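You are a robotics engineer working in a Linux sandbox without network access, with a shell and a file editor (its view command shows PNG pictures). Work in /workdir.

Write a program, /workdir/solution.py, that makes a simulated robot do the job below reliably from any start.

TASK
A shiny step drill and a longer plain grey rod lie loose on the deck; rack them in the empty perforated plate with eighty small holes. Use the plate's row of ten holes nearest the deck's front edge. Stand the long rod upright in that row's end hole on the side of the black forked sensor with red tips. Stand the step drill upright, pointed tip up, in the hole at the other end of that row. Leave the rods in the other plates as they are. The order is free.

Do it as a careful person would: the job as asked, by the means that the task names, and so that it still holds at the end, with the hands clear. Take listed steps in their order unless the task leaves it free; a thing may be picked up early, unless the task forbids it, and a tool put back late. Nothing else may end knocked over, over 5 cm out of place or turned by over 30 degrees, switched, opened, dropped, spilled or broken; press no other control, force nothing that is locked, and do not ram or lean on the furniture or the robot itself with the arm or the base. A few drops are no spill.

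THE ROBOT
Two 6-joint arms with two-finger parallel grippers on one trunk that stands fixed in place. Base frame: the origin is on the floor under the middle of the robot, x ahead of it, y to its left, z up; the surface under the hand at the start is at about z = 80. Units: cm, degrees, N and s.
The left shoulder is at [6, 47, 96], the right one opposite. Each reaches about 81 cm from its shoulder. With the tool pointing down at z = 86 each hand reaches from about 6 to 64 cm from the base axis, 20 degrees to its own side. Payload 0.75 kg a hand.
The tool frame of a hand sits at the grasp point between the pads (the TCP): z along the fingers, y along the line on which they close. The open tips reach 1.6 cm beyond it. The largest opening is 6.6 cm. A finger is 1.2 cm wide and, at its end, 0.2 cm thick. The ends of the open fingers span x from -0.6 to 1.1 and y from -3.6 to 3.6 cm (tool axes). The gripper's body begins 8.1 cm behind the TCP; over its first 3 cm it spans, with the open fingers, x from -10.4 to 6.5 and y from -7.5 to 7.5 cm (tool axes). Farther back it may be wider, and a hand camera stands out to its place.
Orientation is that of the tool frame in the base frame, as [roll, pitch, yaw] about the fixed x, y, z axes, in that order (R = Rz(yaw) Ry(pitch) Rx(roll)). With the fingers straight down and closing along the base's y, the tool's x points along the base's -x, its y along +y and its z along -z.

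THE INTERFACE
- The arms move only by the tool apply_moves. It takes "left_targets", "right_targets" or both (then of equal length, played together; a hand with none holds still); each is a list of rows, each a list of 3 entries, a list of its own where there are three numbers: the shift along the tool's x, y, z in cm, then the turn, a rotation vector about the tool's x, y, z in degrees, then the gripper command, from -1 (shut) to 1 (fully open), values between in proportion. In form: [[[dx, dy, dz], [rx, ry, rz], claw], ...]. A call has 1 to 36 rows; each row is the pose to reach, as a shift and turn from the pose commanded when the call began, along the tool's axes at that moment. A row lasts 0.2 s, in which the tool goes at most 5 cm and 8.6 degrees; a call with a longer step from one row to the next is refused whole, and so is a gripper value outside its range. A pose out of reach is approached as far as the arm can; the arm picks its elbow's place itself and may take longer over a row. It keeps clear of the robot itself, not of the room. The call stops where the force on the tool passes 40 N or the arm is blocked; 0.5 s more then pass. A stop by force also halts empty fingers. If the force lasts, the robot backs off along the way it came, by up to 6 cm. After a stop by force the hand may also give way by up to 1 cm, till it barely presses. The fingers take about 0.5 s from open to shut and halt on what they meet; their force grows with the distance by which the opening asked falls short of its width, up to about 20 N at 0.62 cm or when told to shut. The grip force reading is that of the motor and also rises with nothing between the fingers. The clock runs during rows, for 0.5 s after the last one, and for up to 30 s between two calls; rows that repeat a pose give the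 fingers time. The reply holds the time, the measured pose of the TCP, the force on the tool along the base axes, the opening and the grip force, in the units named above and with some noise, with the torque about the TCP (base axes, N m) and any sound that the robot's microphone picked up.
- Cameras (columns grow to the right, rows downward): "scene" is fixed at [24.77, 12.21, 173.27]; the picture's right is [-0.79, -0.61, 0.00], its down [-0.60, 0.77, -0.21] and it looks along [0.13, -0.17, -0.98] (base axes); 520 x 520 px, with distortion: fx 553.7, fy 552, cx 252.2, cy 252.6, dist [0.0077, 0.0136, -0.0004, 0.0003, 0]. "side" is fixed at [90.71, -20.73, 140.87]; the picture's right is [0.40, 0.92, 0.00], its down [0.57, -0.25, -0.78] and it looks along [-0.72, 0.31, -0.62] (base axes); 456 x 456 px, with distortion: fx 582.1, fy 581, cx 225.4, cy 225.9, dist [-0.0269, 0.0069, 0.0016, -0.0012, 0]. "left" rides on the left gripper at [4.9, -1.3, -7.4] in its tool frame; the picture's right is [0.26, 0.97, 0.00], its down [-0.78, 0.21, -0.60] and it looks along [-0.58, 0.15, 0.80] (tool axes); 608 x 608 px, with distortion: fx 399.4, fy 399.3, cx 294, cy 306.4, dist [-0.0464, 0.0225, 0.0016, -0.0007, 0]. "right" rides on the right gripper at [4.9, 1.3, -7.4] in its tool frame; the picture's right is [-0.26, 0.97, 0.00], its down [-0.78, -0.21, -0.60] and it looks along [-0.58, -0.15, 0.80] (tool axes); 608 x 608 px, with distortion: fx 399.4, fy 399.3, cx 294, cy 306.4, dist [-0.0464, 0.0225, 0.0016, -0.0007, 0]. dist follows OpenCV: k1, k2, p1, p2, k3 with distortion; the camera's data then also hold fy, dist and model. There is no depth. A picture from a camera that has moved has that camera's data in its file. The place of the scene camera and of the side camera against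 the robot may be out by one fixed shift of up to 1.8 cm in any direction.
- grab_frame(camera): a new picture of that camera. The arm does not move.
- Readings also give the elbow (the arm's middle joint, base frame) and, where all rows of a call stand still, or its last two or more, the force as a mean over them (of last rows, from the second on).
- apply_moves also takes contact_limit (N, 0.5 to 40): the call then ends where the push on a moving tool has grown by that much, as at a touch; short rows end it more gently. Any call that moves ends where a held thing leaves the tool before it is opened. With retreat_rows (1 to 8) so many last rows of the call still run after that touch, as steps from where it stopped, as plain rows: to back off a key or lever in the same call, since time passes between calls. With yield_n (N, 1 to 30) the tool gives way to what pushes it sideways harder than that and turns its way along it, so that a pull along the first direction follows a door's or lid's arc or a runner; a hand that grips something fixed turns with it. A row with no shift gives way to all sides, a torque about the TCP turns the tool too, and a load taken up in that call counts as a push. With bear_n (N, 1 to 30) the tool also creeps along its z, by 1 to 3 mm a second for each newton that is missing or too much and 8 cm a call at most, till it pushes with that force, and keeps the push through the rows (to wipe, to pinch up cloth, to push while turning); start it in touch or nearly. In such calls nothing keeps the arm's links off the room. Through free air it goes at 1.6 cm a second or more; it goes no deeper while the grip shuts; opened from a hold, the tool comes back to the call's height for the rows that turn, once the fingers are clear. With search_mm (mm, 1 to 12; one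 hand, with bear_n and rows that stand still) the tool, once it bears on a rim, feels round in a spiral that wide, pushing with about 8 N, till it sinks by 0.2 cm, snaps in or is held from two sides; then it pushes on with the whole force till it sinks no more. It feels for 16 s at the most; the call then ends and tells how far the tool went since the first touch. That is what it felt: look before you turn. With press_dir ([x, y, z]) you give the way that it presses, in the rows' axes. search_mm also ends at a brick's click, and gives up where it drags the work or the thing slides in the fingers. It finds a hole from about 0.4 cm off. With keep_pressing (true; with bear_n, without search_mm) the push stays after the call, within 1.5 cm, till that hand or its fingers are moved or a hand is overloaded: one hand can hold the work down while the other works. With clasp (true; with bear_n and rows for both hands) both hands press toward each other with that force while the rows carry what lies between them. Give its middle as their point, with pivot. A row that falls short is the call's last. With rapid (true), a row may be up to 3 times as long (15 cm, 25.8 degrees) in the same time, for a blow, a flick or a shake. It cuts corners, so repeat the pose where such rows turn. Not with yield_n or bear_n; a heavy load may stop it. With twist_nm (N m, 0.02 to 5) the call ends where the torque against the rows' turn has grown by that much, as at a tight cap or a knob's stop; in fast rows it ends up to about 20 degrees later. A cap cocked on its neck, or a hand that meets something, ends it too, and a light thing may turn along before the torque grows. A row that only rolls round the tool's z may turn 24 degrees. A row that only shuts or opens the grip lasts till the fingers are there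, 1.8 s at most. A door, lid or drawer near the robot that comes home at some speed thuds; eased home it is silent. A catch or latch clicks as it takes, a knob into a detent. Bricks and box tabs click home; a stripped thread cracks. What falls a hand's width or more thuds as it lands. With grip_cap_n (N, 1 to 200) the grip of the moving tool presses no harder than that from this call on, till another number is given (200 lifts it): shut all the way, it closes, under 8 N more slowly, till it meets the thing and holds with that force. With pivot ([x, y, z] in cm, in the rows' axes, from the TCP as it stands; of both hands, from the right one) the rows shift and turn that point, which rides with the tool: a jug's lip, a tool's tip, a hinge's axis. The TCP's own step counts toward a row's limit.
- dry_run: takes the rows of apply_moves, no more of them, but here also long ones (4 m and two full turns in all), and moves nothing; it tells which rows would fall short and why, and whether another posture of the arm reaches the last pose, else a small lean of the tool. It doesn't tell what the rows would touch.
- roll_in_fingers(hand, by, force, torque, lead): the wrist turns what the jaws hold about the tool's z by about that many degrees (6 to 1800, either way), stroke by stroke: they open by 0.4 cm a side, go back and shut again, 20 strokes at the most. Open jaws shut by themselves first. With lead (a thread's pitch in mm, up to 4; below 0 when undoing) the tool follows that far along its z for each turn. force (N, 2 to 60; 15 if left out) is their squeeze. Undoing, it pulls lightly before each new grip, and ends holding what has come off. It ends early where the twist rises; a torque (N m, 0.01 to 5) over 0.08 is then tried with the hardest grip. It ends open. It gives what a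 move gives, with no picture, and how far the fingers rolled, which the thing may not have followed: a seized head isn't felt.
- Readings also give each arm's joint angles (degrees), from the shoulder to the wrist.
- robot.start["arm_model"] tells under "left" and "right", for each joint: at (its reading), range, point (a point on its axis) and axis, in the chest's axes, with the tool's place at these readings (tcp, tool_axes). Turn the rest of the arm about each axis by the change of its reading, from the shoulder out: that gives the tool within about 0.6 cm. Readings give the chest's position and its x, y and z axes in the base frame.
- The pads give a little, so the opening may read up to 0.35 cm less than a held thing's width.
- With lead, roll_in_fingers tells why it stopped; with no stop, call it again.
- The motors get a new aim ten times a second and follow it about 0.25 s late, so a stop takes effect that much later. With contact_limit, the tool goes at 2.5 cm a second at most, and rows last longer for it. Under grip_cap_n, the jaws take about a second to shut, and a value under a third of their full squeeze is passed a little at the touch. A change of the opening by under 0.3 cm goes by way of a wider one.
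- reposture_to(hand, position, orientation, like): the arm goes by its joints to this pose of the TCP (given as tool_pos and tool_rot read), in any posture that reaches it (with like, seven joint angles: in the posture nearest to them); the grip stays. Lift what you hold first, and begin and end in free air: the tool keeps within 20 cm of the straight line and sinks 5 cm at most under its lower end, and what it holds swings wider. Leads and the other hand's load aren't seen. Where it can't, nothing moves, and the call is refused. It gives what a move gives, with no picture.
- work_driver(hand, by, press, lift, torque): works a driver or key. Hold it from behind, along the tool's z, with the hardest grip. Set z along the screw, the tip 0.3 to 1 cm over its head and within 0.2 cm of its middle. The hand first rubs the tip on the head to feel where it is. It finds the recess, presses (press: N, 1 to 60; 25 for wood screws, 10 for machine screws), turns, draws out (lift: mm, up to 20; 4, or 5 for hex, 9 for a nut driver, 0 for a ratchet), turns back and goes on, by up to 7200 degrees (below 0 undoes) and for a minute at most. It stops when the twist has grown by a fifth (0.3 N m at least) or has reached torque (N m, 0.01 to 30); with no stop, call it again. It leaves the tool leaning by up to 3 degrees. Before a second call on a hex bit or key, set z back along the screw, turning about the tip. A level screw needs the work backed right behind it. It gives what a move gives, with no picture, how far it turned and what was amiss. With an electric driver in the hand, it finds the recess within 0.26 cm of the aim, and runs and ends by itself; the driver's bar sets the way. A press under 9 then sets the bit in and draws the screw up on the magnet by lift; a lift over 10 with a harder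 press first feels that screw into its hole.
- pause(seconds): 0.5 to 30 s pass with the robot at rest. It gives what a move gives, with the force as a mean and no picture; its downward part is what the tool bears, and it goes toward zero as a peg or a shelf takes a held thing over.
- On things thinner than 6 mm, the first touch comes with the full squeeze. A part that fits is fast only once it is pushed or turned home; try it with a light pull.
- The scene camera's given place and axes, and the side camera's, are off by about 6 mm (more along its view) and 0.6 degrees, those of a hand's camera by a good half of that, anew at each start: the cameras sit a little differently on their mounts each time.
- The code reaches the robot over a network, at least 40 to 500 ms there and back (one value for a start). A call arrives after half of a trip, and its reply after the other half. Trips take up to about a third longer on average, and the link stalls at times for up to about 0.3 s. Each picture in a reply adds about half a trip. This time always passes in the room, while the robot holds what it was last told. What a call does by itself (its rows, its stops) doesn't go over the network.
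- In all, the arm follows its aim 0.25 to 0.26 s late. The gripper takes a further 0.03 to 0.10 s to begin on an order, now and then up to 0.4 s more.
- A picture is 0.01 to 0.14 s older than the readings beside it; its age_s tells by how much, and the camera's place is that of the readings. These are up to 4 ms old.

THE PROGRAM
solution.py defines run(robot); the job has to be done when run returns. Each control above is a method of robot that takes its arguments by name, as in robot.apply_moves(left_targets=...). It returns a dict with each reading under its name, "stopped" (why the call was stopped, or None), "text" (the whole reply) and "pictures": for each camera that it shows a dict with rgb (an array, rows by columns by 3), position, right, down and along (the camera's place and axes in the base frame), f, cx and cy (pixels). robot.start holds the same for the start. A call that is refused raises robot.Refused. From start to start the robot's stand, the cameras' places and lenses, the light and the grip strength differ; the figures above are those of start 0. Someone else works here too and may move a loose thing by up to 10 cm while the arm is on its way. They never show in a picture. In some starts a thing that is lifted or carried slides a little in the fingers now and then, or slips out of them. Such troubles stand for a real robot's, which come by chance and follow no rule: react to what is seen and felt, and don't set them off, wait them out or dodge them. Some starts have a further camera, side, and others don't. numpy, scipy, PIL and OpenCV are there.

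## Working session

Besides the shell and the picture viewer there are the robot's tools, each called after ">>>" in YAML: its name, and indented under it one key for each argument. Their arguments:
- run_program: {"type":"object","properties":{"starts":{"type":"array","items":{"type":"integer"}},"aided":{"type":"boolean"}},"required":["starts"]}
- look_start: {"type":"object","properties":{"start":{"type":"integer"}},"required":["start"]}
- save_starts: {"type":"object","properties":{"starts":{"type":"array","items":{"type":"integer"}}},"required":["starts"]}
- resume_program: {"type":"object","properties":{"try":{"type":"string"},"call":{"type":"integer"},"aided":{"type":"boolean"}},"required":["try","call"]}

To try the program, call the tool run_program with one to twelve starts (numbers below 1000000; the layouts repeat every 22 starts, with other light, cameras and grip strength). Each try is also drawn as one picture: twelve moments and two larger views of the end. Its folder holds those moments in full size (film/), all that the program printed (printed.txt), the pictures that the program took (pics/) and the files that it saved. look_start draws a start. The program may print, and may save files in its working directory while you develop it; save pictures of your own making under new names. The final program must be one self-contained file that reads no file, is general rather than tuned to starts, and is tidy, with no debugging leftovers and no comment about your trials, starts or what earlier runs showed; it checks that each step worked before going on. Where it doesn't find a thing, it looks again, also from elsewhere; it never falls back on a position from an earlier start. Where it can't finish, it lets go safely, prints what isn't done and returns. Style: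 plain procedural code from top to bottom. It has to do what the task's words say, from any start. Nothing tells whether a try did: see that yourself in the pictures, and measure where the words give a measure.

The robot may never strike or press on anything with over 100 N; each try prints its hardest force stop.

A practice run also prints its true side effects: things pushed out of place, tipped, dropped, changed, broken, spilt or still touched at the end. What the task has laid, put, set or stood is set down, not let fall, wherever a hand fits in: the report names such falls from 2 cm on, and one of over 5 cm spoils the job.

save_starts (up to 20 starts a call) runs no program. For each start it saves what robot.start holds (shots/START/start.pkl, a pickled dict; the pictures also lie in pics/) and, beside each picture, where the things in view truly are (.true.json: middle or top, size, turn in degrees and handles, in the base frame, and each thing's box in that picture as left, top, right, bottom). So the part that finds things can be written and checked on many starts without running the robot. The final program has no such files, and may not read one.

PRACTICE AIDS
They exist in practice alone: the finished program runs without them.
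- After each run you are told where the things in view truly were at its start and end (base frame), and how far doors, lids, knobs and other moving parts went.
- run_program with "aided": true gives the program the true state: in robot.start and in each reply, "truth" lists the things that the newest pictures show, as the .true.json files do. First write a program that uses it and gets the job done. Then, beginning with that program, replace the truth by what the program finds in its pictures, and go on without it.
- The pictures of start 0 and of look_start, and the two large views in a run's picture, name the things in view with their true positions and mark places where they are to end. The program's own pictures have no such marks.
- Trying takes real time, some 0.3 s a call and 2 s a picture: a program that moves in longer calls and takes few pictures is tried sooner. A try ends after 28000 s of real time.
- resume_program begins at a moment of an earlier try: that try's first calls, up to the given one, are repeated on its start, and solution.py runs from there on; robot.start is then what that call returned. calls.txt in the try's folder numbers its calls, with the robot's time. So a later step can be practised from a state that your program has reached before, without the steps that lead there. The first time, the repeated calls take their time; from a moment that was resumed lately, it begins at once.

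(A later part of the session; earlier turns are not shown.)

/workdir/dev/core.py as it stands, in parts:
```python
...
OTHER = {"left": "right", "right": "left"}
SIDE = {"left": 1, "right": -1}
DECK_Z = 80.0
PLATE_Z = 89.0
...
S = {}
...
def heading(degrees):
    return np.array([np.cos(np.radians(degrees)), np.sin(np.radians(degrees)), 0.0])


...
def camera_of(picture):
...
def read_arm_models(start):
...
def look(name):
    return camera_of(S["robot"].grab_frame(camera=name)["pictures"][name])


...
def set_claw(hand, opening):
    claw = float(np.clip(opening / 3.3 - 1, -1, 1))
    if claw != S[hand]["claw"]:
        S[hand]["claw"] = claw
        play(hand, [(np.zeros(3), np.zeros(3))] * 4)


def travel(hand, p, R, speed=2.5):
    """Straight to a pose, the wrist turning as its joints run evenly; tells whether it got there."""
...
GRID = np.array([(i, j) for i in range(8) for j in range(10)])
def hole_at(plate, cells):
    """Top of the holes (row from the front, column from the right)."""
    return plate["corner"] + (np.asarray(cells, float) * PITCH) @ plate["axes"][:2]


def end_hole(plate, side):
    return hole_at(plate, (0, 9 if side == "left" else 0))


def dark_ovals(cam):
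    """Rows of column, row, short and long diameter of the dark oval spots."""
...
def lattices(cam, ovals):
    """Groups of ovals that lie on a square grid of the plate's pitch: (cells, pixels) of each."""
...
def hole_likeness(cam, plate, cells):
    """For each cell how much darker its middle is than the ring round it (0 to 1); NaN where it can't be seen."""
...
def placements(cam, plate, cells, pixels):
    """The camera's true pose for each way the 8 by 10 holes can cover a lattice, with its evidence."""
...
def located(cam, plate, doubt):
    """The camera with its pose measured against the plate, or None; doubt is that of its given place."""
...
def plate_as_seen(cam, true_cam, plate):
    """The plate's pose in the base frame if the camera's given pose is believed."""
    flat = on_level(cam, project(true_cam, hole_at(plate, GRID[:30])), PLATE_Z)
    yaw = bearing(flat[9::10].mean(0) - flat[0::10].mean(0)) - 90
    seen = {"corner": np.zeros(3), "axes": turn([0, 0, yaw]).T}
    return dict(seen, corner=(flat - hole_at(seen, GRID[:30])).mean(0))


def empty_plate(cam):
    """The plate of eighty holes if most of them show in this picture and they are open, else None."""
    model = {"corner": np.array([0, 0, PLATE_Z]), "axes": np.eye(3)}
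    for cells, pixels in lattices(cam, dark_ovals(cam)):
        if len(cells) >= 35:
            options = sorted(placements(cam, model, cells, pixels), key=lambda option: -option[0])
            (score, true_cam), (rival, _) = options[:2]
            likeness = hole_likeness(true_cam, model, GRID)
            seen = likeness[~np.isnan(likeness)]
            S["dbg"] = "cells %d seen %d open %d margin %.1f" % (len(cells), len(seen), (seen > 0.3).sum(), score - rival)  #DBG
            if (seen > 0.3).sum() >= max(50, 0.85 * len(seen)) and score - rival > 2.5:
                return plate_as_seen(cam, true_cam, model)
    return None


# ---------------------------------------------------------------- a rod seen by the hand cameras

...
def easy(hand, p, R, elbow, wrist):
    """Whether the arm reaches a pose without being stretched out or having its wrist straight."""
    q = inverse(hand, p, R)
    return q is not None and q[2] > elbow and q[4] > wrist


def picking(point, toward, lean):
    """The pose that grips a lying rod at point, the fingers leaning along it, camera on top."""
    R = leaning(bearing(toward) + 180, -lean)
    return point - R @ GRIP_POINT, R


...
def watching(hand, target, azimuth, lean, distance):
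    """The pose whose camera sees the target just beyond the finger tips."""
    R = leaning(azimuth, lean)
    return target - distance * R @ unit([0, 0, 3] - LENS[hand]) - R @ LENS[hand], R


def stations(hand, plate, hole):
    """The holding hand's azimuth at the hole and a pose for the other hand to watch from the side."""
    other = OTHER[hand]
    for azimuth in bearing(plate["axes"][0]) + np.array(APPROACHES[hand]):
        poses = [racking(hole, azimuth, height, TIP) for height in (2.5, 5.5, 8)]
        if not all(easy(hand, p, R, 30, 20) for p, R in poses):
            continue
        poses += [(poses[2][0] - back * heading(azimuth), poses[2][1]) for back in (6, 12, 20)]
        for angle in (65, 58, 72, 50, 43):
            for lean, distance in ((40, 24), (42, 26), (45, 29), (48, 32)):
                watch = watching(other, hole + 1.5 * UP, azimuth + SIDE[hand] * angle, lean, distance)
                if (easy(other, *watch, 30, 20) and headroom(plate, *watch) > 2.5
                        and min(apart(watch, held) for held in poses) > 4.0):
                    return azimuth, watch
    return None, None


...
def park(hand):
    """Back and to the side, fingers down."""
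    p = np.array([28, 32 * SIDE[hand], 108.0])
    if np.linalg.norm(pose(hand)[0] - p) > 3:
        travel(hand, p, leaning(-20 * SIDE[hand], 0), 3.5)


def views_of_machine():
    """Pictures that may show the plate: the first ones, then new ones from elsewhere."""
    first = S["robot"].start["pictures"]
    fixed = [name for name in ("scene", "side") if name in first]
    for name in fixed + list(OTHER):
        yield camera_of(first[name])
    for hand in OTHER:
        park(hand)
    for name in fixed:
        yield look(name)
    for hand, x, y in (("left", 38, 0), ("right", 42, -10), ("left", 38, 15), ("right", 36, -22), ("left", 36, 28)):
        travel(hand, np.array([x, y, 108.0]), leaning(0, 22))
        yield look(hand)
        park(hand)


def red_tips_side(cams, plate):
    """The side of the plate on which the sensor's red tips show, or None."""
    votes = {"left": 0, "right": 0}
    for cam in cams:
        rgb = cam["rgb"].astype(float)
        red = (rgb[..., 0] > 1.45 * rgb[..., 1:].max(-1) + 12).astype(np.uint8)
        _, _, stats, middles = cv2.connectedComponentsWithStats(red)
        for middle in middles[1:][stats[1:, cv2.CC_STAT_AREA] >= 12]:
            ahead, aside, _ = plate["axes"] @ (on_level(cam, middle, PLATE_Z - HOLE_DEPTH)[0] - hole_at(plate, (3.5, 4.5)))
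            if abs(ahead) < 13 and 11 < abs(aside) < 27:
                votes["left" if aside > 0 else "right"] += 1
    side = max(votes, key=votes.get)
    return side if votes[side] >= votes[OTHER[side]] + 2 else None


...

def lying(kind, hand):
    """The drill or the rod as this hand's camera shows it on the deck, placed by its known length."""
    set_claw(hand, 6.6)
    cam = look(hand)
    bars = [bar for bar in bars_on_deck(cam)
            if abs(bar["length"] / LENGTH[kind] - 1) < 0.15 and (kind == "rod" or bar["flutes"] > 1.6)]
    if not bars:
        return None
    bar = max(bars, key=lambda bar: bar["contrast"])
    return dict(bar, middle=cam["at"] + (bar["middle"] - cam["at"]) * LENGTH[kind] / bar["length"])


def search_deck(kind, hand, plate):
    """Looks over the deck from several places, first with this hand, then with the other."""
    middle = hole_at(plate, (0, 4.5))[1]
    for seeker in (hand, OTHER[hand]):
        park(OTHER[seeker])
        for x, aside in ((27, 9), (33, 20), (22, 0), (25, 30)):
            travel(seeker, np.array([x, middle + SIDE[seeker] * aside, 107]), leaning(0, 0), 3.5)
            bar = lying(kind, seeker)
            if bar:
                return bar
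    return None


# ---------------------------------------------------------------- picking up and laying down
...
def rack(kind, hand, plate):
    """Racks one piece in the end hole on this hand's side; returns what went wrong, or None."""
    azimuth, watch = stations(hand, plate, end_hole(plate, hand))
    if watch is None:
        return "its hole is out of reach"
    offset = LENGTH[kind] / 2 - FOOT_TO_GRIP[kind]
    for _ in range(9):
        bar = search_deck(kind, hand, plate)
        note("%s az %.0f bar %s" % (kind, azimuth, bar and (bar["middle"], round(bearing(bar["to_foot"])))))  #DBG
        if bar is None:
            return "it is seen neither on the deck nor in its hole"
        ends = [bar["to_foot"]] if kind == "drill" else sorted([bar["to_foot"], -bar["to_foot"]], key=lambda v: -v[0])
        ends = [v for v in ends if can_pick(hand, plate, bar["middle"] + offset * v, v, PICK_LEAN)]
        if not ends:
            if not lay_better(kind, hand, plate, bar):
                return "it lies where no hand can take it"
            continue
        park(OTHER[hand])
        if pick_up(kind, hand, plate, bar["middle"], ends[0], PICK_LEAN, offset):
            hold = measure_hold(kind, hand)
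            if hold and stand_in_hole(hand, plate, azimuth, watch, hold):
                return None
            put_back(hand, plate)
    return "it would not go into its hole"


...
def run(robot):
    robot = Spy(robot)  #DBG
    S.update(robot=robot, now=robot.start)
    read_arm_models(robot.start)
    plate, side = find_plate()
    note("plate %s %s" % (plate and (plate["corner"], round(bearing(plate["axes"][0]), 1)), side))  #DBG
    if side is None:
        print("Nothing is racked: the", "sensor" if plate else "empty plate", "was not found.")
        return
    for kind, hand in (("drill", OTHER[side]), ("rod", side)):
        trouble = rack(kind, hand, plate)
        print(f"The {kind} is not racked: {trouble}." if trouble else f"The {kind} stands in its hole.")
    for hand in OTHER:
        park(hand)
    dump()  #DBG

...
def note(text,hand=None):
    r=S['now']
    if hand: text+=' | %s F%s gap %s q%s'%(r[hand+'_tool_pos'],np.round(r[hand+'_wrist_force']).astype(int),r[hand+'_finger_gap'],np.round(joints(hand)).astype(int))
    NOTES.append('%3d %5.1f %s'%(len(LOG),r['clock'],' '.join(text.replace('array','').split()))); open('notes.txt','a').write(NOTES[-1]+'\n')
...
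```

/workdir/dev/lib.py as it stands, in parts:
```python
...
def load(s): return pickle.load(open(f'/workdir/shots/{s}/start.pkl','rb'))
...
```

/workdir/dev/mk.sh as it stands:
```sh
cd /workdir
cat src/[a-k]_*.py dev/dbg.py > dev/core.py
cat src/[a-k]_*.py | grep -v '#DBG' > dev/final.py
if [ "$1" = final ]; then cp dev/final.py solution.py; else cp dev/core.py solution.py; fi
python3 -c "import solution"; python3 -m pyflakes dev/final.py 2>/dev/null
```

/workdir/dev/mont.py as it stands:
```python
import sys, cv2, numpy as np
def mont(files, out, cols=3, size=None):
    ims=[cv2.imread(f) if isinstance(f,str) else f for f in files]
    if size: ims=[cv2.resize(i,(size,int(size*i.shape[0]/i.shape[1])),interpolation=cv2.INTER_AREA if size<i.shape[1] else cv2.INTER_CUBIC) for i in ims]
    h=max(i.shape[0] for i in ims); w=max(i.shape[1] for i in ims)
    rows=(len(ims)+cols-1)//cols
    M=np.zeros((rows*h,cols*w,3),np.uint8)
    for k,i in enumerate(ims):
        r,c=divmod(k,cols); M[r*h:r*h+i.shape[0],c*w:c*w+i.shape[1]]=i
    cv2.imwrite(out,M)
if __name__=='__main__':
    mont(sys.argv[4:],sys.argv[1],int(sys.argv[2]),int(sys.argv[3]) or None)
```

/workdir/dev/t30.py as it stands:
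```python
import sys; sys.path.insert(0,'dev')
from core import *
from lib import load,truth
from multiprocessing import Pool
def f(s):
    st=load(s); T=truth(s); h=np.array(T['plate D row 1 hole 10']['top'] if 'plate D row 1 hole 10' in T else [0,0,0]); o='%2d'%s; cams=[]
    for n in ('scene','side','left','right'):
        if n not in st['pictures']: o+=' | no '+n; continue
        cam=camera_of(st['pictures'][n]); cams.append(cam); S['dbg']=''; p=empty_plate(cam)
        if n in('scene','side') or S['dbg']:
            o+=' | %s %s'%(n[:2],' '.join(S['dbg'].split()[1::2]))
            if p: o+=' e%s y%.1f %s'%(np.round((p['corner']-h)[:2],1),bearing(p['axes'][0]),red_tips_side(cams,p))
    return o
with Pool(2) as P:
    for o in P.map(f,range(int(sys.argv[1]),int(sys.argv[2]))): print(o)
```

```bash
cd /workdir; python3 - <<'E'
def sub(p,a,b):
    s=open(p).read(); assert s.count(a)==1,(p,a,s.count(a)); open(p,'w').write(s.replace(a,b))
s=open('src/e_plate.py').read()
i=s.index('def empty_plate')
s=s[:i]+'''def empty_plate(cam):
    """The plate within reach whose holes are all open, as far as this picture shows them; else None."""
    model = {"corner": np.array([0, 0, PLATE_Z]), "axes": np.eye(3)}
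    for cells, pixels in lattices(cam, dark_ovals(cam)):
        if len(cells) >= 28:
            options = sorted(placements(cam, model, cells, pixels), key=lambda option: -option[0])
            (score, true_cam), (rival, _) = options[:2]
            likeness = hole_likeness(true_cam, model, GRID)
            plate = plate_as_seen(cam, true_cam, model)
            S["dbg"] = "cells %d open %d shut %d margin %.1f" % (len(cells), (likeness > 0.3).sum(), (likeness <= 0.3).sum(), score - rival)  #DBG
            if (likeness <= 0.3).sum() <= 1 and score - rival > 2.0 and plate["corner"][0] < 70:
                return plate
    return None


'''
open('src/e_plate.py','w').write(s)

sub('src/g_plan.py','''def stations(hand, plate, hole):
    """The holding hand's azimuth at the hole and a pose for the other hand to watch from the side."""
    other = OTHER[hand]
''','''def stations(hand, plate):
    """The holding hand's azimuth at its hole and a pose for the other hand to watch from the side."""
    hole, other = end_hole(plate, hand), OTHER[hand]
''')
sub('src/k_job.py','stations(hand, plate, end_hole(plate, hand))','stations(hand, plate)')
sub('src/k_job.py','''        return
    for kind, hand in''','''        return
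    look_closer(plate)
    for kind, hand in''')
s=open('src/h_find.py').read()
i=s.index('    for hand, x, y in (("left", 38, 0)'); j=s.index('def red_tips_side')
s=s[:i]+'''    for hand, spots in (("right", (-2, -9, -16, -24)), ("left", (5, 12, 19, 26))):
        for y in spots:
            poses = (watching(hand, np.array([62, y, PLATE_Z]), -SIDE[hand] * azimuth, lean, 38)
                     for lean, azimuth in product((12, 24), (0, 20, 40)))
            if go_to_any(hand, poses):
                yield look(hand)
        park(hand)


'''+s[j:]
s=s.replace('''def views_of_machine():''','''def go_to_any(hand, poses):
    """To the first of these poses that is easy to reach; tells whether there was one."""
    for p, R in poses:
        if easy(hand, p, R, 28, 14):
            park(OTHER[hand])
            set_claw(hand, 6.6)
            travel(hand, p, R, 3.5)
            return True
    return False


def views_of_machine():''')
s=s.replace('''def lying(kind, hand):''','''def look_closer(plate):
    """Corrects the plate's place by a near view: a hand's camera is placed more truly than a fixed one."""
    for hand in OTHER:
        watch = stations(OTHER[hand], plate)[1]
        if watch and go_to_any(hand, [watch]):
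            cam = look(hand)
            true = located(cam, plate, 2.5)
            note("closer %s %s" % (hand, true and (true["at"] - cam["at"], true["matched"], round(true["margin"], 1))))  #DBG
            if true:
                plate["corner"] = plate["corner"] - 0.8 * (true["at"] - cam["at"]) * [1, 1, 0]
                return


def lying(kind, hand):''')
i=s.index('def search_deck')
s=s[:i]+'''def search_deck(kind, hand, plate):
    """Looks down on the deck from one place after another, first with this hand, then with the other."""
    middle = hole_at(plate, (0, 4.5))[1]
    for seeker, x, aside in product((hand, OTHER[hand]), (31, 38, 24), (9, 20, 31, -2, -13, -24)):
        spot = np.array([x, middle + SIDE[hand] * aside, DECK_Z + 22])
        poses = (picking(spot, heading(-SIDE[seeker] * azimuth), lean) for azimuth, lean in product((0, 25, 50), (30, 42)))
        bar = go_to_any(seeker, poses) and lying(kind, seeker)
        if bar:
            return bar
    return None


'''
open('src/h_find.py','w').write(s)
E
sh dev/mk.sh; python3 dev/t30.py 0 62 | sed 's/ left/ L/g' | cut -c1-150 | awk 'NR%1==0' | grep -E '^(14|19|2[05]|3[13457]|42|49|52|60) '
cat > dev/t32.py <<'E'
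import sys; sys.path.insert(0,'dev')
from core import *
from lib import load
for s in (0,1):
  st=load(s); read_arm_models(st)
  plate=empty_plate(camera_of(st['pictures']['scene'])); middle = hole_at(plate, (0, 4.5))[1]
  for seeker in OTHER:
    for x in (38,31,24):
        o=''
        for a in (31,20,9,-2,-13,-24,-31):
            spot=np.array([x,middle+a,102]); r=next(((az,l) for az,l in product((0,25,50),(30,42)) if easy(seeker,*picking(spot, heading(-SIDE[seeker] * az), l),28,14)),None)
            o+='%10s'%(r,)
        print(s,'%5s'%seeker,x,o)
for hand, spots in (("right", (-2, -9, -16, -24)), ("left", (5, 12, 19, 26))):
    for y in spots:
        print(hand,y,next(((l,az,watching(hand, np.array([62, y, PLATE_Z]), -SIDE[hand] * az, l, 38)[0].round()) for l,az in product((12,24),(0,20,40)) if easy(hand,*watching(hand, np.array([62, y, PLATE_Z]), -SIDE[hand] * az, l, 38),28,14)),None))
E
python3 dev/t32.py
```

```text
14 | sc 67 64 0 2.7 e[1.4 0. ] y0.7 L | si 62 58 0 4.0 e[-0.4 -0.4] y0.7 L | le 54 56 24 0.7
19 | sc 49 46 0 3.4 e[ 0.2 -0.4] y1.2 L | si 80 80 0 8.0 e[-1.6 -2.1] y0.7 L | ri 60 60 20 0.0
20 | sc 50 46 0 3.1 e[0.4 0.6] y0.2 L | si 78 80 0 7.8 e[-1.1  1.9] y0.8 L | le 48 48 24 2.7 | ri 80 80 0 7.9 e[ 1.4 -1.7] y-4.3 L
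25 | sc 80 80 0 8.0 e[2.3 0.1] y1.2 L | si 51 47 0 4.0 e[-0.1 -0.5] y0.8 L | ri 47 47 25 3.2
31 | sc 47 44 0 3.2 e[-0.5  0.6] y0.9 None | si 80 80 0 8.0 e[-0.5 -0.3] y0.4 L | le 36 37 31 3.2
33 | sc 47 43 0 2.8 e[ 0.4 -1. ] y0.7 None | si 80 80 0 8.0 e[0.7 0.3] y1.1 L | le 37 38 22 3.2 | ri 65 65 15 0.1
34 | sc 69 65 0 4.8 e[-1.3 -0.5] y0.9 L | si 74 80 0 6.4 e[-1.  -0.5] y0.8 L | le 49 49 28 0.6 | ri 65 65 15 0.1
35 | sc 73 69 0 5.2 e[ 0.3 -0.5] y1.4 None | si 57 80 0 7.1 e[-0.8  0.6] y0.6 None | le 67 67 3 3.2
37 | sc 80 80 0 7.8 e[ 1.7 -0.4] y1.1 None | si 71 68 0 6.2 e[-0.8 -0.7] y0.1 L | ri 75 75 5 3.7
42 | sc 42 38 0 3.1 e[ 0.9 -0.5] y0.6 None | si 60 80 0 7.6 e[-0.1 -0.6] y1.0 L | le 38 38 34 2.7 | ri 63 63 17 0.0
49 | sc 52 45 0 2.9 e[ 1.  -0.5] y1.3 None | si 80 79 0 7.0 e[-0.6 -0.2] y0.8 L | le 48 49 31 0.1 | ri 39 39 36 2.0
52 | sc 39 36 0 3.4 e[ 0.7 -0.5] y1.0 None | si 80 80 0 7.1 e[-1.1 -0.2] y1.0 L | le 52 53 22 2.1 | ri 31 30 22 1.8
60 | sc 80 80 0 7.9 e[ 2.9 -1.4] y1.0 None | si 
0  left 38    (0, 30)   (0, 30)   (0, 30)   (0, 30)  (50, 42)      None      None
0  left 31    (0, 30)   (0, 30)   (0, 30)   (0, 30)  (25, 42)      None      None
0  left 24    (0, 30)   (0, 30)   (0, 30)   (0, 30)  (25, 42)      None      None
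0 right 38       None      None  (25, 42)   (0, 30)   (0, 30)   (0, 30)   (0, 30)
0 right 31       None      None  (25, 30)   (0, 30)   (0, 30)   (0, 30)   (0, 30)
0 right 24       None      None  (25, 30)   (0, 30)   (0, 30)   (0, 30)   (0, 30)
1  left 38    (0, 30)   (0, 30)   (0, 30)  (25, 42)      None      None      None
1  left 31    (0, 30)   (0, 30)   (0, 30)  (25, 42)      None      None      None
1  left 24    (0, 30)   (0, 30)   (0, 30)  (25, 30)      None      None      None
1 right 38       None  (25, 42)   (0, 30)   (0, 30)   (0, 30)   (0, 30)   (0, 30)
1 right 31       None  (25, 42)   (0, 30)   (0, 30)   (0, 30)   (0, 30)   (0, 30)
1 right 24       None  (25, 30)   (0, 30)   (0, 30)   (0, 30)   (0, 30)   (0, 30)
right -2 (24, 20, array([ 41.,  -6., 109.]))
right -9 (12, 40, array([ 47., -17., 113.]))
right -16 (12, 20, array([ 45., -19., 113.]))
right -24 (12, 0, array([ 45., -21., 113.]))
left 5 (24, 20, array([ 41.,   9., 109.]))
left 12 (12, 20, array([ 45.,  15., 113.]))
left 19 (12, 0, array([ 45.,  16., 113.]))
left 26 (12, 0, array([ 45.,  23., 113.]))
```

>>> run_program:
  starts: [13,14,19,20,21,37,52,60]

```text
start 13: the program ran to its end; ended at 206 s after 161 calls; force stops 0; side effects: none; picture: runs/021_start13/film.png
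truly, at the start (base frame, cm): long carbide rod middle [30.6, 0.0, 80.5], turned -90.0 degrees; plate D row 1 hole 1 top [56.2, -1.8, 86.5], turned -89.0 degrees; step drill middle [32.4, -18.0, 80.5], turned -90.0 degrees; plate D row 1 hole 10 top [56.4, -17.2, 86.5], turned -89.0 degrees; green start button middle [48.6, -48.5, 85.0], slid to -0.0 (shut 0.0, open 0.4); black stop button middle [48.6, -53.5, 85.0], slid to -0.0 (shut 0.0, open 0.4); blue count clear button middle [48.6, -58.5, 85.0], slid to -0.0 (shut 0.0, open 0.4); jaws drawer middle [40.2, 13.5, 68.7], slid to 0.0 (shut 0.0, open 42.0); eighty-hole perforated plate middle [62.4, -9.4, 87.6], turned -89.0 degrees; cell light switch middle [48.1, -65.6, 85.2], turned to 90.0 degrees (shut 0.0, open 90.0); thin carbide rod middle [78.6, -17.6, 90.7], turned -117.0 degrees; thin carbide rod middle [78.6, -15.9, 90.7], turned -154.0 degrees; thin carbide rod middle [78.6, -14.2, 90.7], turned 169.0 degrees
truly, at the end (base frame, cm): long carbide rod middle [56.1, -1.7, 92.4], turned 81.0 degrees; plate D row 1 hole 1 top [56.1, -1.7, 86.5], turned -89.0 degrees; step drill middle [56.3, -17.2, 90.6], turned -32.0 degrees; plate D row 1 hole 10 top [56.4, -17.2, 86.5], turned -89.0 degrees; green start button middle [48.6, -48.5, 85.0], slid to -0.0 (shut 0.0, open 0.4); black stop button middle [48.6, -53.5, 85.0], slid to -0.0 (shut 0.0, open 0.4); blue count clear button middle [48.6, -58.5, 85.0], slid to -0.0 (shut 0.0, open 0.4); cell light switch middle [48.1, -65.6, 85.2], turned to 90.0 degrees (shut 0.0, open 90.0)
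truly, parts that move: green start button slides from 0 (shut) to 4 (open) mm: -0 at the start, -0 to -0 on the way, -0 at the end; black stop button slides from 0 (shut) to 4 (open) mm: -0 at the start, -0 to -0 on the way, -0 at the end; blue count clear button slides from 0 (shut) to 4 (open) mm: -0 at the start, -0 to -0 on the way, -0 at the end; jaws drawer slides from 0 (shut) to 420 (open) mm: 0 at the start, 0 to 0 on the way, 0 at the end; cell light switch turns from 0 (shut) to 90 (open) degrees: 90 at the start, 90 to 90 on the way, 90 at the end; console emergency stop slides from 0 (shut) to 8 (open) mm: 0 at the start, 0 to 0 on the way, 0 at the end; collets drawer slides from 0 (shut) to 420 (open) mm: 0 at the start, 0 to 0 on the way, 0 at the end; narrow cupboard door turns from 0 (shut) to 100 (open) degrees: 0 at the start, 0 to 0 on the way, 0 at the end
The drill stands in its hole.
The rod stands in its hole.

start 14: the program ran to its end; ended at 288 s after 204 calls; force stops 0; side effects: none; picture: runs/021_start14/film.png
truly, at the start (base frame, cm): long carbide rod middle [30.6, 5.0, 80.5], turned -90.0 degrees; plate D row 1 hole 1 top [56.2, 3.2, 86.5], turned -89.0 degrees; step drill middle [32.4, -13.0, 80.5], turned -90.0 degrees; plate D row 1 hole 10 top [56.4, -12.2, 86.5], turned -89.0 degrees; eighty-hole perforated plate middle [62.4, -4.4, 87.6], turned -89.0 degrees; jaws drawer middle [40.2, 18.5, 68.7], slid to 0.0 (shut 0.0, open 42.0); thin carbide rod middle [78.6, -12.6, 90.7], turned -117.0 degrees
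truly, at the end (base frame, cm): long carbide rod middle [56.1, 3.3, 92.4], turned 48.0 degrees; plate D row 1 hole 1 top [56.2, 3.2, 86.5], turned -89.0 degrees; step drill middle [56.3, -12.2, 90.6], turned 158.0 degrees; plate D row 1 hole 10 top [56.4, -12.2, 86.5], turned -89.0 degrees; cell light switch middle [48.1, -60.6, 85.2], turned to 90.0 degrees (shut 0.0, open 90.0); jaws drawer middle [40.2, 18.5, 68.7], slid to 0.0 (shut 0.0, open 42.0)
truly, parts that move: jaws drawer slides from 0 (shut) to 420 (open) mm: 0 at the start, 0 to 0 on the way, 0 at the end; green start button slides from 0 (shut) to 4 (open) mm: -0 at the start, -0 to -0 on the way, -0 at the end; black stop button slides from 0 (shut) to 4 (open) mm: -0 at the start, -0 to -0 on the way, -0 at the end; console emergency stop slides from 0 (shut) to 8 (open) mm: 0 at the start, 0 to 0 on the way, 0 at the end; cell light switch turns from 0 (shut) to 90 (open) degrees: 90 at the start, 90 to 90 on the way, 90 at the end
The drill stands in its hole.
The rod stands in its hole.

start 19: the program ran to its end; ended at 353 s after 302 calls; force stops 0; side effects: none; picture: runs/021_start19/film.png
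truly, at the start (base frame, cm): long carbide rod middle [30.6, 0.0, 80.5], turned -90.0 degrees; plate D row 1 hole 1 top [56.2, -1.8, 86.5], turned -89.0 degrees; step drill middle [32.4, -18.0, 80.5], turned -90.0 degrees; plate D row 1 hole 10 top [56.4, -17.2, 86.5], turned -89.0 degrees; eighty-hole perforated plate middle [62.4, -9.4, 87.6], turned -89.0 degrees
truly, at the end (base frame, cm): long carbide rod middle [26.0, -3.7, 80.6], turned -96.0 degrees; plate D row 1 hole 1 top [56.2, -1.8, 86.5], turned -89.0 degrees; step drill middle [56.5, -17.2, 90.6], turned 2.0 degrees; plate D row 1 hole 10 top [56.4, -17.2, 86.5], turned -89.0 degrees; green start button middle [48.6, -48.5, 85.0], slid to -0.0 (shut 0.0, open 0.4); black stop button middle [48.6, -53.5, 85.0], slid to -0.0 (shut 0.0, open 0.4); blue count clear button middle [48.6, -58.5, 85.0], slid to -0.0 (shut 0.0, open 0.4)
truly, parts that move: blue count clear button slides from 0 (shut) to 4 (open) mm: -0 at the start, -0 to -0 on the way, -0 at the end; cell light switch turns from 0 (shut) to 90 (open) degrees: 90 at the start, 90 to 90 on the way, 90 at the end; green start button slides from 0 (shut) to 4 (open) mm: -0 at the start, -0 to -0 on the way, -0 at the end; console emergency stop slides from 0 (shut) to 8 (open) mm: 0 at the start, 0 to 0 on the way, 0 at the end; jaws drawer slides from 0 (shut) to 420 (open) mm: 0 at the start, 0 to 0 on the way, 0 at the end; black stop button slides from 0 (shut) to 4 (open) mm: -0 at the start, -0 to -0 on the way, -0 at the end
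The drill stands in its hole.
The rod is not racked: it would not go into its hole.

start 20: the program ran to its end; ended at 172 s after 128 calls; force stops 0; side effects: none; picture: runs/021_start20/film.png
truly, at the start (base frame, cm): long carbide rod middle [30.6, 5.0, 80.5], turned -90.0 degrees; plate D row 1 hole 1 top [56.2, 3.3, 86.5], turned -89.0 degrees; step drill middle [32.4, -13.0, 80.5], turned -90.0 degrees; plate D row 1 hole 10 top [56.4, -12.2, 86.5], turned -89.0 degrees; eighty-hole perforated plate middle [62.4, -4.4, 87.6], turned -89.0 degrees; jaws drawer middle [40.2, 18.5, 68.7], slid to 0.0 (shut 0.0, open 42.0)
truly, at the end (base frame, cm): long carbide rod middle [56.2, 3.3, 92.4], turned -20.0 degrees; plate D row 1 hole 1 top [56.2, 3.3, 86.5], turned -89.0 degrees; step drill middle [56.4, -12.2, 90.6], turned 60.0 degrees; plate D row 1 hole 10 top [56.4, -12.2, 86.5], turned -89.0 degrees; blue count clear button middle [48.6, -53.5, 85.0], slid to -0.0 (shut 0.0, open 0.4)
truly, parts that move: jaws drawer slides from 0 (shut) to 420 (open) mm: 0 at the start, 0 to 0 on the way, 0 at the end; green start button slides from 0 (shut) to 4 (open) mm: -0 at the start, -0 to -0 on the way, -0 at the end; black stop button slides from 0 (shut) to 4 (open) mm: -0 at the start, -0 to -0 on the way, -0 at the end; console emergency stop slides from 0 (shut) to 8 (open) mm: 0 at the start, 0 to 0 on the way, 0 at the end; cell light switch turns from 0 (shut) to 90 (open) degrees: 90 at the start, 90 to 90 on the way, 90 at the end; blue count clear button slides from 0 (shut) to 4 (open) mm: -0 at the start, -0 to -0 on the way, -0 at the end
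The drill stands in its hole.
The rod stands in its hole.

start 21: the program ran to its end; ended at 206 s after 146 calls; force stops 0; side effects: none; picture: runs/021_start21/film.png
truly, at the start (base frame, cm): long carbide rod middle [30.6, 5.0, 80.5], turned -90.0 degrees; plate D row 1 hole 1 top [56.2, 3.3, 86.5], turned -89.0 degrees; step drill middle [32.4, -13.0, 80.5], turned -90.0 degrees; plate D row 1 hole 10 top [56.4, -12.2, 86.5], turned -89.0 degrees; green start button middle [48.6, -43.5, 85.0], slid to -0.0 (shut 0.0, open 0.4); jaws drawer middle [40.2, 18.5, 68.7], slid to 0.0 (shut 0.0, open 42.0); eighty-hole perforated plate middle [62.4, -4.4, 87.6], turned -89.0 degrees
truly, at the end (base frame, cm): long carbide rod middle [56.1, 3.3, 92.4], turned 72.0 degrees; plate D row 1 hole 1 top [56.2, 3.3, 86.5], turned -89.0 degrees; step drill middle [56.3, -12.2, 90.6], turned 52.0 degrees; plate D row 1 hole 10 top [56.4, -12.2, 86.5], turned -89.0 degrees; green start button middle [48.6, -43.5, 85.0], slid to -0.0 (shut 0.0, open 0.4); cell light switch middle [48.2, -60.6, 85.2], turned to 90.0 degrees (shut 0.0, open 90.0); jaws drawer middle [40.2, 18.5, 68.7], slid to 0.0 (shut 0.0, open 42.0)
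truly, parts that move: green start button slides from 0 (shut) to 4 (open) mm: -0 at the start, -0 to -0 on the way, -0 at the end; jaws drawer slides from 0 (shut) to 420 (open) mm: 0 at the start, 0 to 0 on the way, 0 at the end; console emergency stop slides from 0 (shut) to 8 (open) mm: 0 at the start, 0 to 0 on the way, 0 at the end; cell light switch turns from 0 (shut) to 90 (open) degrees: 90 at the start, 90 to 90 on the way, 90 at the end; collets drawer slides from 0 (shut) to 420 (open) mm: 0 at the start, 0 to 0 on the way, 0 at the end; narrow cupboard door turns from 0 (shut) to 100 (open) degrees: 0 at the start, 0 to 0 on the way, 0 at the end; blue count clear button slides from 0 (shut) to 4 (open) mm: -0 at the start, -0 to -0 on the way, -0 at the end
The drill stands in its hole.
The rod stands in its hole.

start 37: the program ran to its end; ended at 122 s after 67 calls; force stops 0; side effects: none; picture: runs/021_start37/film.png
truly, at the start (base frame, cm): long carbide rod middle [30.6, 10.0, 80.5], turned -90.0 degrees; plate D row 1 hole 1 top [56.2, 8.2, 86.5], turned -89.0 degrees; step drill middle [32.4, -8.0, 80.5], turned -90.0 degrees; plate D row 1 hole 10 top [56.4, -7.2, 86.5], turned -89.0 degrees; jaws drawer middle [40.2, 23.5, 68.7], slid to 0.0 (shut 0.0, open 42.0); eighty-hole perforated plate middle [62.4, 0.6, 87.6], turned -89.0 degrees; green start button middle [48.6, -38.5, 85.0], slid to -0.0 (shut 0.0, open 0.4)
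truly, at the end (base frame, cm): long carbide rod middle [30.6, 10.0, 80.5], turned -90.0 degrees; plate D row 1 hole 1 top [56.2, 8.2, 86.5], turned -89.0 degrees; step drill middle [56.4, -7.3, 90.6], turned 69.0 degrees; plate D row 1 hole 10 top [56.4, -7.3, 86.5], turned -89.0 degrees; green start button middle [48.6, -38.5, 85.0], slid to -0.0 (shut 0.0, open 0.4); black stop button middle [48.6, -43.5, 85.0], slid to -0.0 (shut 0.0, open 0.4); blue count clear button middle [48.6, -48.5, 85.0], slid to -0.0 (shut 0.0, open 0.4); console emergency stop middle [46.9, -60.0, 93.5], slid to 0.0 (shut 0.0, open 0.8); cell light switch middle [48.1, -55.6, 85.2], turned to 90.0 degrees (shut 0.0, open 90.0); jaws drawer middle [40.2, 23.5, 68.7], slid to 0.0 (shut 0.0, open 42.0)
truly, parts that move: jaws drawer slides from 0 (shut) to 420 (open) mm: 0 at the start, 0 to 0 on the way, 0 at the end; green start button slides from 0 (shut) to 4 (open) mm: -0 at the start, -0 to -0 on the way, -0 at the end; blue count clear button slides from 0 (shut) to 4 (open) mm: -0 at the start, -0 to -0 on the way, -0 at the end; console emergency stop slides from 0 (shut) to 8 (open) mm: 0 at the start, 0 to 0 on the way, 0 at the end; cell light switch turns from 0 (shut) to 90 (open) degrees: 90 at the start, 90 to 90 on the way, 90 at the end; main switch turns from 0 (shut) to 90 (open) degrees: 90 at the start, 90 to 90 on the way, 90 at the end; black stop button slides from 0 (shut) to 4 (open) mm: -0 at the start, -0 to -0 on the way, -0 at the end; collets drawer slides from 0 (shut) to 420 (open) mm: 0 at the start, 0 to 0 on the way, 0 at the end
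The drill stands in its hole.
The rod is not racked: it lies where no hand can take it.

start 52: the program ran to its end; ended at 272 s after 150 calls; force stops 0; side effects: none; picture: runs/021_start52/film.png
truly, at the start (base frame, cm): long carbide rod middle [30.6, 5.0, 80.5], turned -90.0 degrees; plate D row 1 hole 1 top [56.2, 3.2, 86.5], turned -89.0 degrees; step drill middle [32.4, -13.0, 80.5], turned -90.0 degrees; plate D row 1 hole 10 top [56.4, -12.2, 86.5], turned -89.0 degrees; eighty-hole perforated plate middle [62.4, -4.4, 87.6], turned -89.0 degrees
truly, at the end (base frame, cm): long carbide rod middle [56.2, 3.2, 92.4], turned 79.0 degrees; plate D row 1 hole 1 top [56.2, 3.2, 86.5], turned -89.0 degrees; step drill middle [56.4, -12.2, 90.6], turned 65.0 degrees; plate D row 1 hole 10 top [56.4, -12.2, 86.5], turned -89.0 degrees; blue count clear button middle [48.6, -53.5, 85.0], slid to -0.0 (shut 0.0, open 0.4); cell light switch middle [48.1, -60.6, 85.2], turned to 90.0 degrees (shut 0.0, open 90.0)
truly, parts that move: green start button slides from 0 (shut) to 4 (open) mm: -0 at the start, -0 to -0 on the way, -0 at the end; black stop button slides from 0 (shut) to 4 (open) mm: -0 at the start, -0 to -0 on the way, -0 at the end; console emergency stop slides from 0 (shut) to 8 (open) mm: 0 at the start, 0 to 0 on the way, 0 at the end; cell light switch turns from 0 (shut) to 90 (open) degrees: 90 at the start, 90 to 90 on the way, 90 at the end; jaws drawer slides from 0 (shut) to 420 (open) mm: 0 at the start, 0 to 0 on the way, 0 at the end; blue count clear button slides from 0 (shut) to 4 (open) mm: -0 at the start, -0 to -0 on the way, -0 at the end
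The drill stands in its hole.
The rod stands in its hole.

start 60: the program ran to its end; ended at 222 s after 163 calls; force stops 2, the hardest at 40 N; side effects: none; picture: runs/021_start60/film.png
truly, at the start (base frame, cm): long carbide rod middle [30.6, 0.0, 80.5], turned -90.0 degrees; plate D row 1 hole 1 top [56.2, -1.8, 86.5], turned -89.0 degrees; step drill middle [32.4, -18.0, 80.5], turned -90.0 degrees; plate D row 1 hole 10 top [56.4, -17.2, 86.5], turned -89.0 degrees; green start button middle [48.6, -48.5, 85.0], slid to -0.0 (shut 0.0, open 0.4); jaws drawer middle [40.2, 13.5, 68.7], slid to 0.0 (shut 0.0, open 42.0); eighty-hole perforated plate middle [62.4, -9.4, 87.6], turned -89.0 degrees; cell light switch middle [48.1, -65.6, 85.2], turned to 90.0 degrees (shut 0.0, open 90.0)
truly, at the end (base frame, cm): long carbide rod middle [56.1, -1.7, 92.4], turned -172.0 degrees; plate D row 1 hole 1 top [56.2, -1.8, 86.5], turned -89.0 degrees; step drill middle [56.4, -17.3, 90.6], turned 68.0 degrees; plate D row 1 hole 10 top [56.4, -17.2, 86.5], turned -89.0 degrees; green start button middle [48.6, -48.5, 85.0], slid to -0.0 (shut 0.0, open 0.4); black stop button middle [48.6, -53.5, 85.0], slid to -0.0 (shut 0.0, open 0.4); blue count clear button middle [48.6, -58.5, 85.0], slid to -0.0 (shut 0.0, open 0.4)
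truly, parts that move: green start button slides from 0 (shut) to 4 (open) mm: -0 at the start, -0 to -0 on the way, -0 at the end; jaws drawer slides from 0 (shut) to 420 (open) mm: 0 at the start, 0 to 0 on the way, 0 at the end; cell light switch turns from 0 (shut) to 90 (open) degrees: 90 at the start, 90 to 90 on the way, 90 at the end; collets drawer slides from 0 (shut) to 420 (open) mm: 0 at the start, 0 to 0 on the way, 0 at the end; narrow cupboard door turns from 0 (shut) to 100 (open) degrees: 0 at the start, 0 to 0 on the way, 0 at the end; black stop button slides from 0 (shut) to 4 (open) mm: -0 at the start, -0 to -0 on the way, -0 at the end; blue count clear button slides from 0 (shut) to 4 (open) mm: -0 at the start, -0 to -0 on the way, -0 at the end
The drill stands in its hole.
The rod stands in its hole.
```

```bash
cd /workdir; python3 dev/brief.py 021 | cut -c1-420; grep -h closer runs/021*/notes.txt | cut -c10-; grep -E ' az |look' runs/021_start19/notes.txt | tail -22 | cut -c1-100; tail -2 runs/021_start37/notes.txt; grep -B2 -A2 STOP runs/021_start60/notes.txt | cut -c1-260
```

```text
13 | drill az-23 t-0.14 hold5.2 n9/u0 d2.49 [.841.] | rod az-11 t-0.27 hold4.5 n23/u2 d2.36 [.9.64] T195.1
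14 | drill az-23 nolook t0.15 hold4.5 SLIDE-0.3@113 SLIDE+0.6@122 SLIDE-0.6@125 n34/u0 d2.44 [.51.] | rod az-11 t0.68 hold5.0 n11/u0 d2.46 [.86.88] T276.4
19 | drill az-23 t-0.30 EMPTY-lifted@18 | drill az-23 t-0.11 hold5.3 n12/u1 d2.30 [.921.] | rod az-11 nolook nolook | rod az-11 nolook nolook nolook nolook | rod az-11 nolook nolook nolook nolook | rod az-11 nolook nolook nolook nolook | rod az-11 nolook nolook nolook nolook | rod az-11 nolook nolook nolook nolook | rod az-11 nolook nolook nolook nolook | rod az-11 nolook nolook nolook nolook | rod az-11 nolook noloo
20 | drill az-24 t0.20 hold4.7 n11/u0 d2.42 [.841.] | rod az-12 nolook t-0.45 hold5.0 n9/u0 d2.56 [.89.84] T162.6
21 | drill az-23 t-0.48 STOP stopped in@19 EMPTY-lifted@19 | drill az-23 t-0.52 hold4.7 n13/u0 d2.42 [.731.] | rod az-11 t0.27 hold4.9 n10/u0 d2.39 [.92.78] T194.2
37 | drill az-23 t-0.38 hold4.6 n9/u0 d2.37 [.43.94] | rod az-11 T115.2
52 | drill az-23 t-0.64 hold4.6 n16/u0 d2.43 [.611.] | rod az-11 t-0.78 hold5.4 SLIDE+0.3@106 SLIDE-0.9@130 SLIDE+0.8@133 n14/u0 d2.43 [.86.76] T260.5
60 | drill az-23 t1.09 t1.07 hold4.5 n10/u0 d2.42 [.761.] | rod az-11 nolook t1.80 t1.93 EMPTY-shut@86 EMPTY-lifted@88 | rod az-11 t0.37 hold4.5 STOP stopped in@105 STOP stopped in@108 SLIDE-0.4@124 n15/u4 d2.62 [.78.96] T209.8
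 closer left (([0.91, 0.55, 0.65]), 73, np.float64(4.8))
 closer left (([ 1.01, 0.66, -0.2 ]), 77, np.float64(6.1))
 closer left (([-0.64, -0.23, -0.3 ]), 74, np.float64(5.8))
 closer left (([-0.07, 0.07, -0.11]), 76, np.float64(5.2))
 closer left (([-0.71, 0.23, 0.61]), 74, np.float64(5.4))
 closer left (([ 1.75, -0.06, -0.25]), 77, np.float64(5.5))
 closer left (([ 0.41, -1.54, -0.78]), 72, np.float64(3.9))
 closer left (([ 2.86, -0.2 , 0.46]), 76, np.float64(5.5))
239 281.9 pick look 4 None
242 285.2 pick look 20 (([25.2 , -3.49, 80.18]), -5, 'L11.6 f0.9')
245 288.7 pick look 4 None
248 292.0 pick look 20 (([25.21, -3.6 , 80.42]), -5, 'L11.7 f1.0')
250 293.2 rod az -11 bar (([25.17, -3.56, 80.41]), -5)
253 296.4 pick look 11 (([25.51, -3.36, 80.09]), -5, 'L11.5 f1.2')
255 298.0 pick look 4 None
258 301.4 pick look 20 (([25.2 , -3.48, 80.18]), -5, 'L11.6 f0.9')
261 304.7 pick look 4 None
264 308.0 pick look 20 (([25.21, -3.46, 80.18]), -5, 'L11.6 f0.9')
267 311.5 pick look 4 None
270 314.7 pick look 20 (([25.19, -3.47, 80.3 ]), 174, 'L11.7 f0.8')
273 318.0 pick look 4 None
276 321.1 rod az -11 bar (([25.14, -3.57, 80.41]), -6)
279 324.0 pick look 11 None
282 326.7 pick look 20 (([25.21, -3.47, 80.18]), -5, 'L11.6 f1.0')
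285 330.0 pick look 4 None
288 333.2 pick look 20 (([25.2 , -3.45, 80.17]), -5, 'L11.6 f0.9')
291 336.7 pick look 4 None
294 340.2 pick look 20 (([25.16, -3.46, 80.17]), -5, 'L11.6 f0.9')
297 343.5 pick look 4 None
300 346.9 pick look 20 (([25.22, -3.53, 80.17]), -5, 'L11.6 f0.9')
 57  94.5 stands [0.43 0.94]
 65 115.2 rod az -11 bar (([17.35, -5.96, 75.27]), -89)
103 151.1 lifted | [29.54, -9.59, 90.93] F[ -1 6 -10] gap 1.01 q[ 77 59 28 -30 88 -102]
104 151.1 hold [4.22 0.17 3.18] [-0.93 -0. -0.36] free 4.50 clear 1.00 end 0.00 1.18
105 152.6 STOP stopped in row 3 (left hand): the force on the tool passed its limit at 40 N (the readings are from after the stop); the commanded pose is now the mea | [29.8, -9.21, 91.27] F[-7 32 -6] gap 1.01 q[ 77 56 32 -31 86 -94]
105 152.6 staged | [29.8, -9.21, 91.27] F[-7 32 -6] gap 1.01 q[ 77 56 32 -31 86 -94]
108 159.8 STOP stopped in row 4 (left hand): the force on the tool passed its limit at 40 N (the readings are from after the stop); the commanded pose is now the mea | [31.2, -8.31, 89.7] F[-4 20 -2] gap 1.01 q[ 76 55 39 -33 81 -79]
108 159.8 hover | [31.2, -8.31, 89.7] F[-4 20 -2] gap 1.01 q[ 76 55 39 -33 81 -79]
110 159.8 foot [-19.49 -7.69 0.31] lean [-47.5 -29.8] free 4.45 clear 0.00 end 0.00 0.00 nNone/64 m-1/7 elbow 39
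```

```bash
cd /workdir; ls runs/021_start37/pics/*.png | tail -3 | xargs -n1 basename | tr '\n' ' '; python3 dev/mont.py /tmp/m.png 3 420 $(ls runs/021_start37/pics/*.png | tail -2) $(ls runs/021_start19/pics/*.png | tail -4); grep -E 'look|az|touch|shut' runs/021_start60/notes.txt | cut -c1-150
```

```text
071_right.png 072_left.png 083_left.png  10  19.5 drill az -23 bar (([ 33.88, -19.05, 80.16]), 2)
 12  21.5 pick look 11 (([ 33.32, -18.51, 79.65]), 3, 'L7.8 f7.5')
 14  23.2 pick look 4 (([ 33. , -18.11, 79.73]), 5, 'L7.7 f9.1')
 17  28.3 touch 1.09 | [31.59, -18.12, 81.67] F[-1 0 3] gap 3.65 q[ 61 16 127 -57 30 -75]
 18  29.9 touch 1.07 | [31.67, -18.03, 81.65] F[0 0 0] gap 3.54 q[ 61 17 127 -58 30 -74]
 19  31.6 shut | [31.69, -18.12, 81.6] F[-1 4 0] gap 1.01 q[ 61 17 127 -57 30 -75]
 69 102.8 rod az -11 bar (([32.22, -0.37, 81.46]), -3)
 71 104.7 pick look 11 (([31.38, -0.58, 80.83]), -5, 'L11.9 f1.3')
 73 106.5 pick look 4 None
 76 109.8 pick look 20 (([29.98, -9.03, 80.29]), 3, 'L11.7 f0.9')
 79 113.5 pick look 11 (([29.79, -9.38, 80.91]), 5, 'L12.0 f0.9')
 81 115.2 pick look 4 (([29.27, -9.46, 80.84]), 2, 'L12.0 f1.1')
 84 119.6 touch 1.80 | [29.42, -9.43, 83.49] F[ 1 -1 -1] gap 3.61 q[ 77 60 40 -31 77 -95]
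 85 121.5 touch 1.93 | [29.33, -9.55, 83.62] F[-3 10 0] gap 3.61 q[ 77 60 39 -30 77 -95]
 86 123.2 shut | [29.4, -9.52, 83.64] F[ 2 -9 1] gap 0.0 q[ 77 60 39 -30 77 -95]
 92 132.9 rod az -11 bar (([30.22, -9.06, 80.67]), 4)
 95 136.5 pick look 11 (([29.77, -9.37, 81. ]), 5, 'L12.0 f1.0')
 97 138.2 pick look 4 (([29.28, -9.5 , 80.96]), 2, 'L12.1 f1.2')
101 146.6 touch 0.37 | [29.53, -9.85, 82.18] F[ 4 -21 2] gap 3.72 q[ 77 60 42 -31 73 -93]
102 148.2 shut | [29.54, -9.85, 82.17] F[ 4 -20 2] gap 1.01 q[ 77 60 42 -31 73 -93]
```

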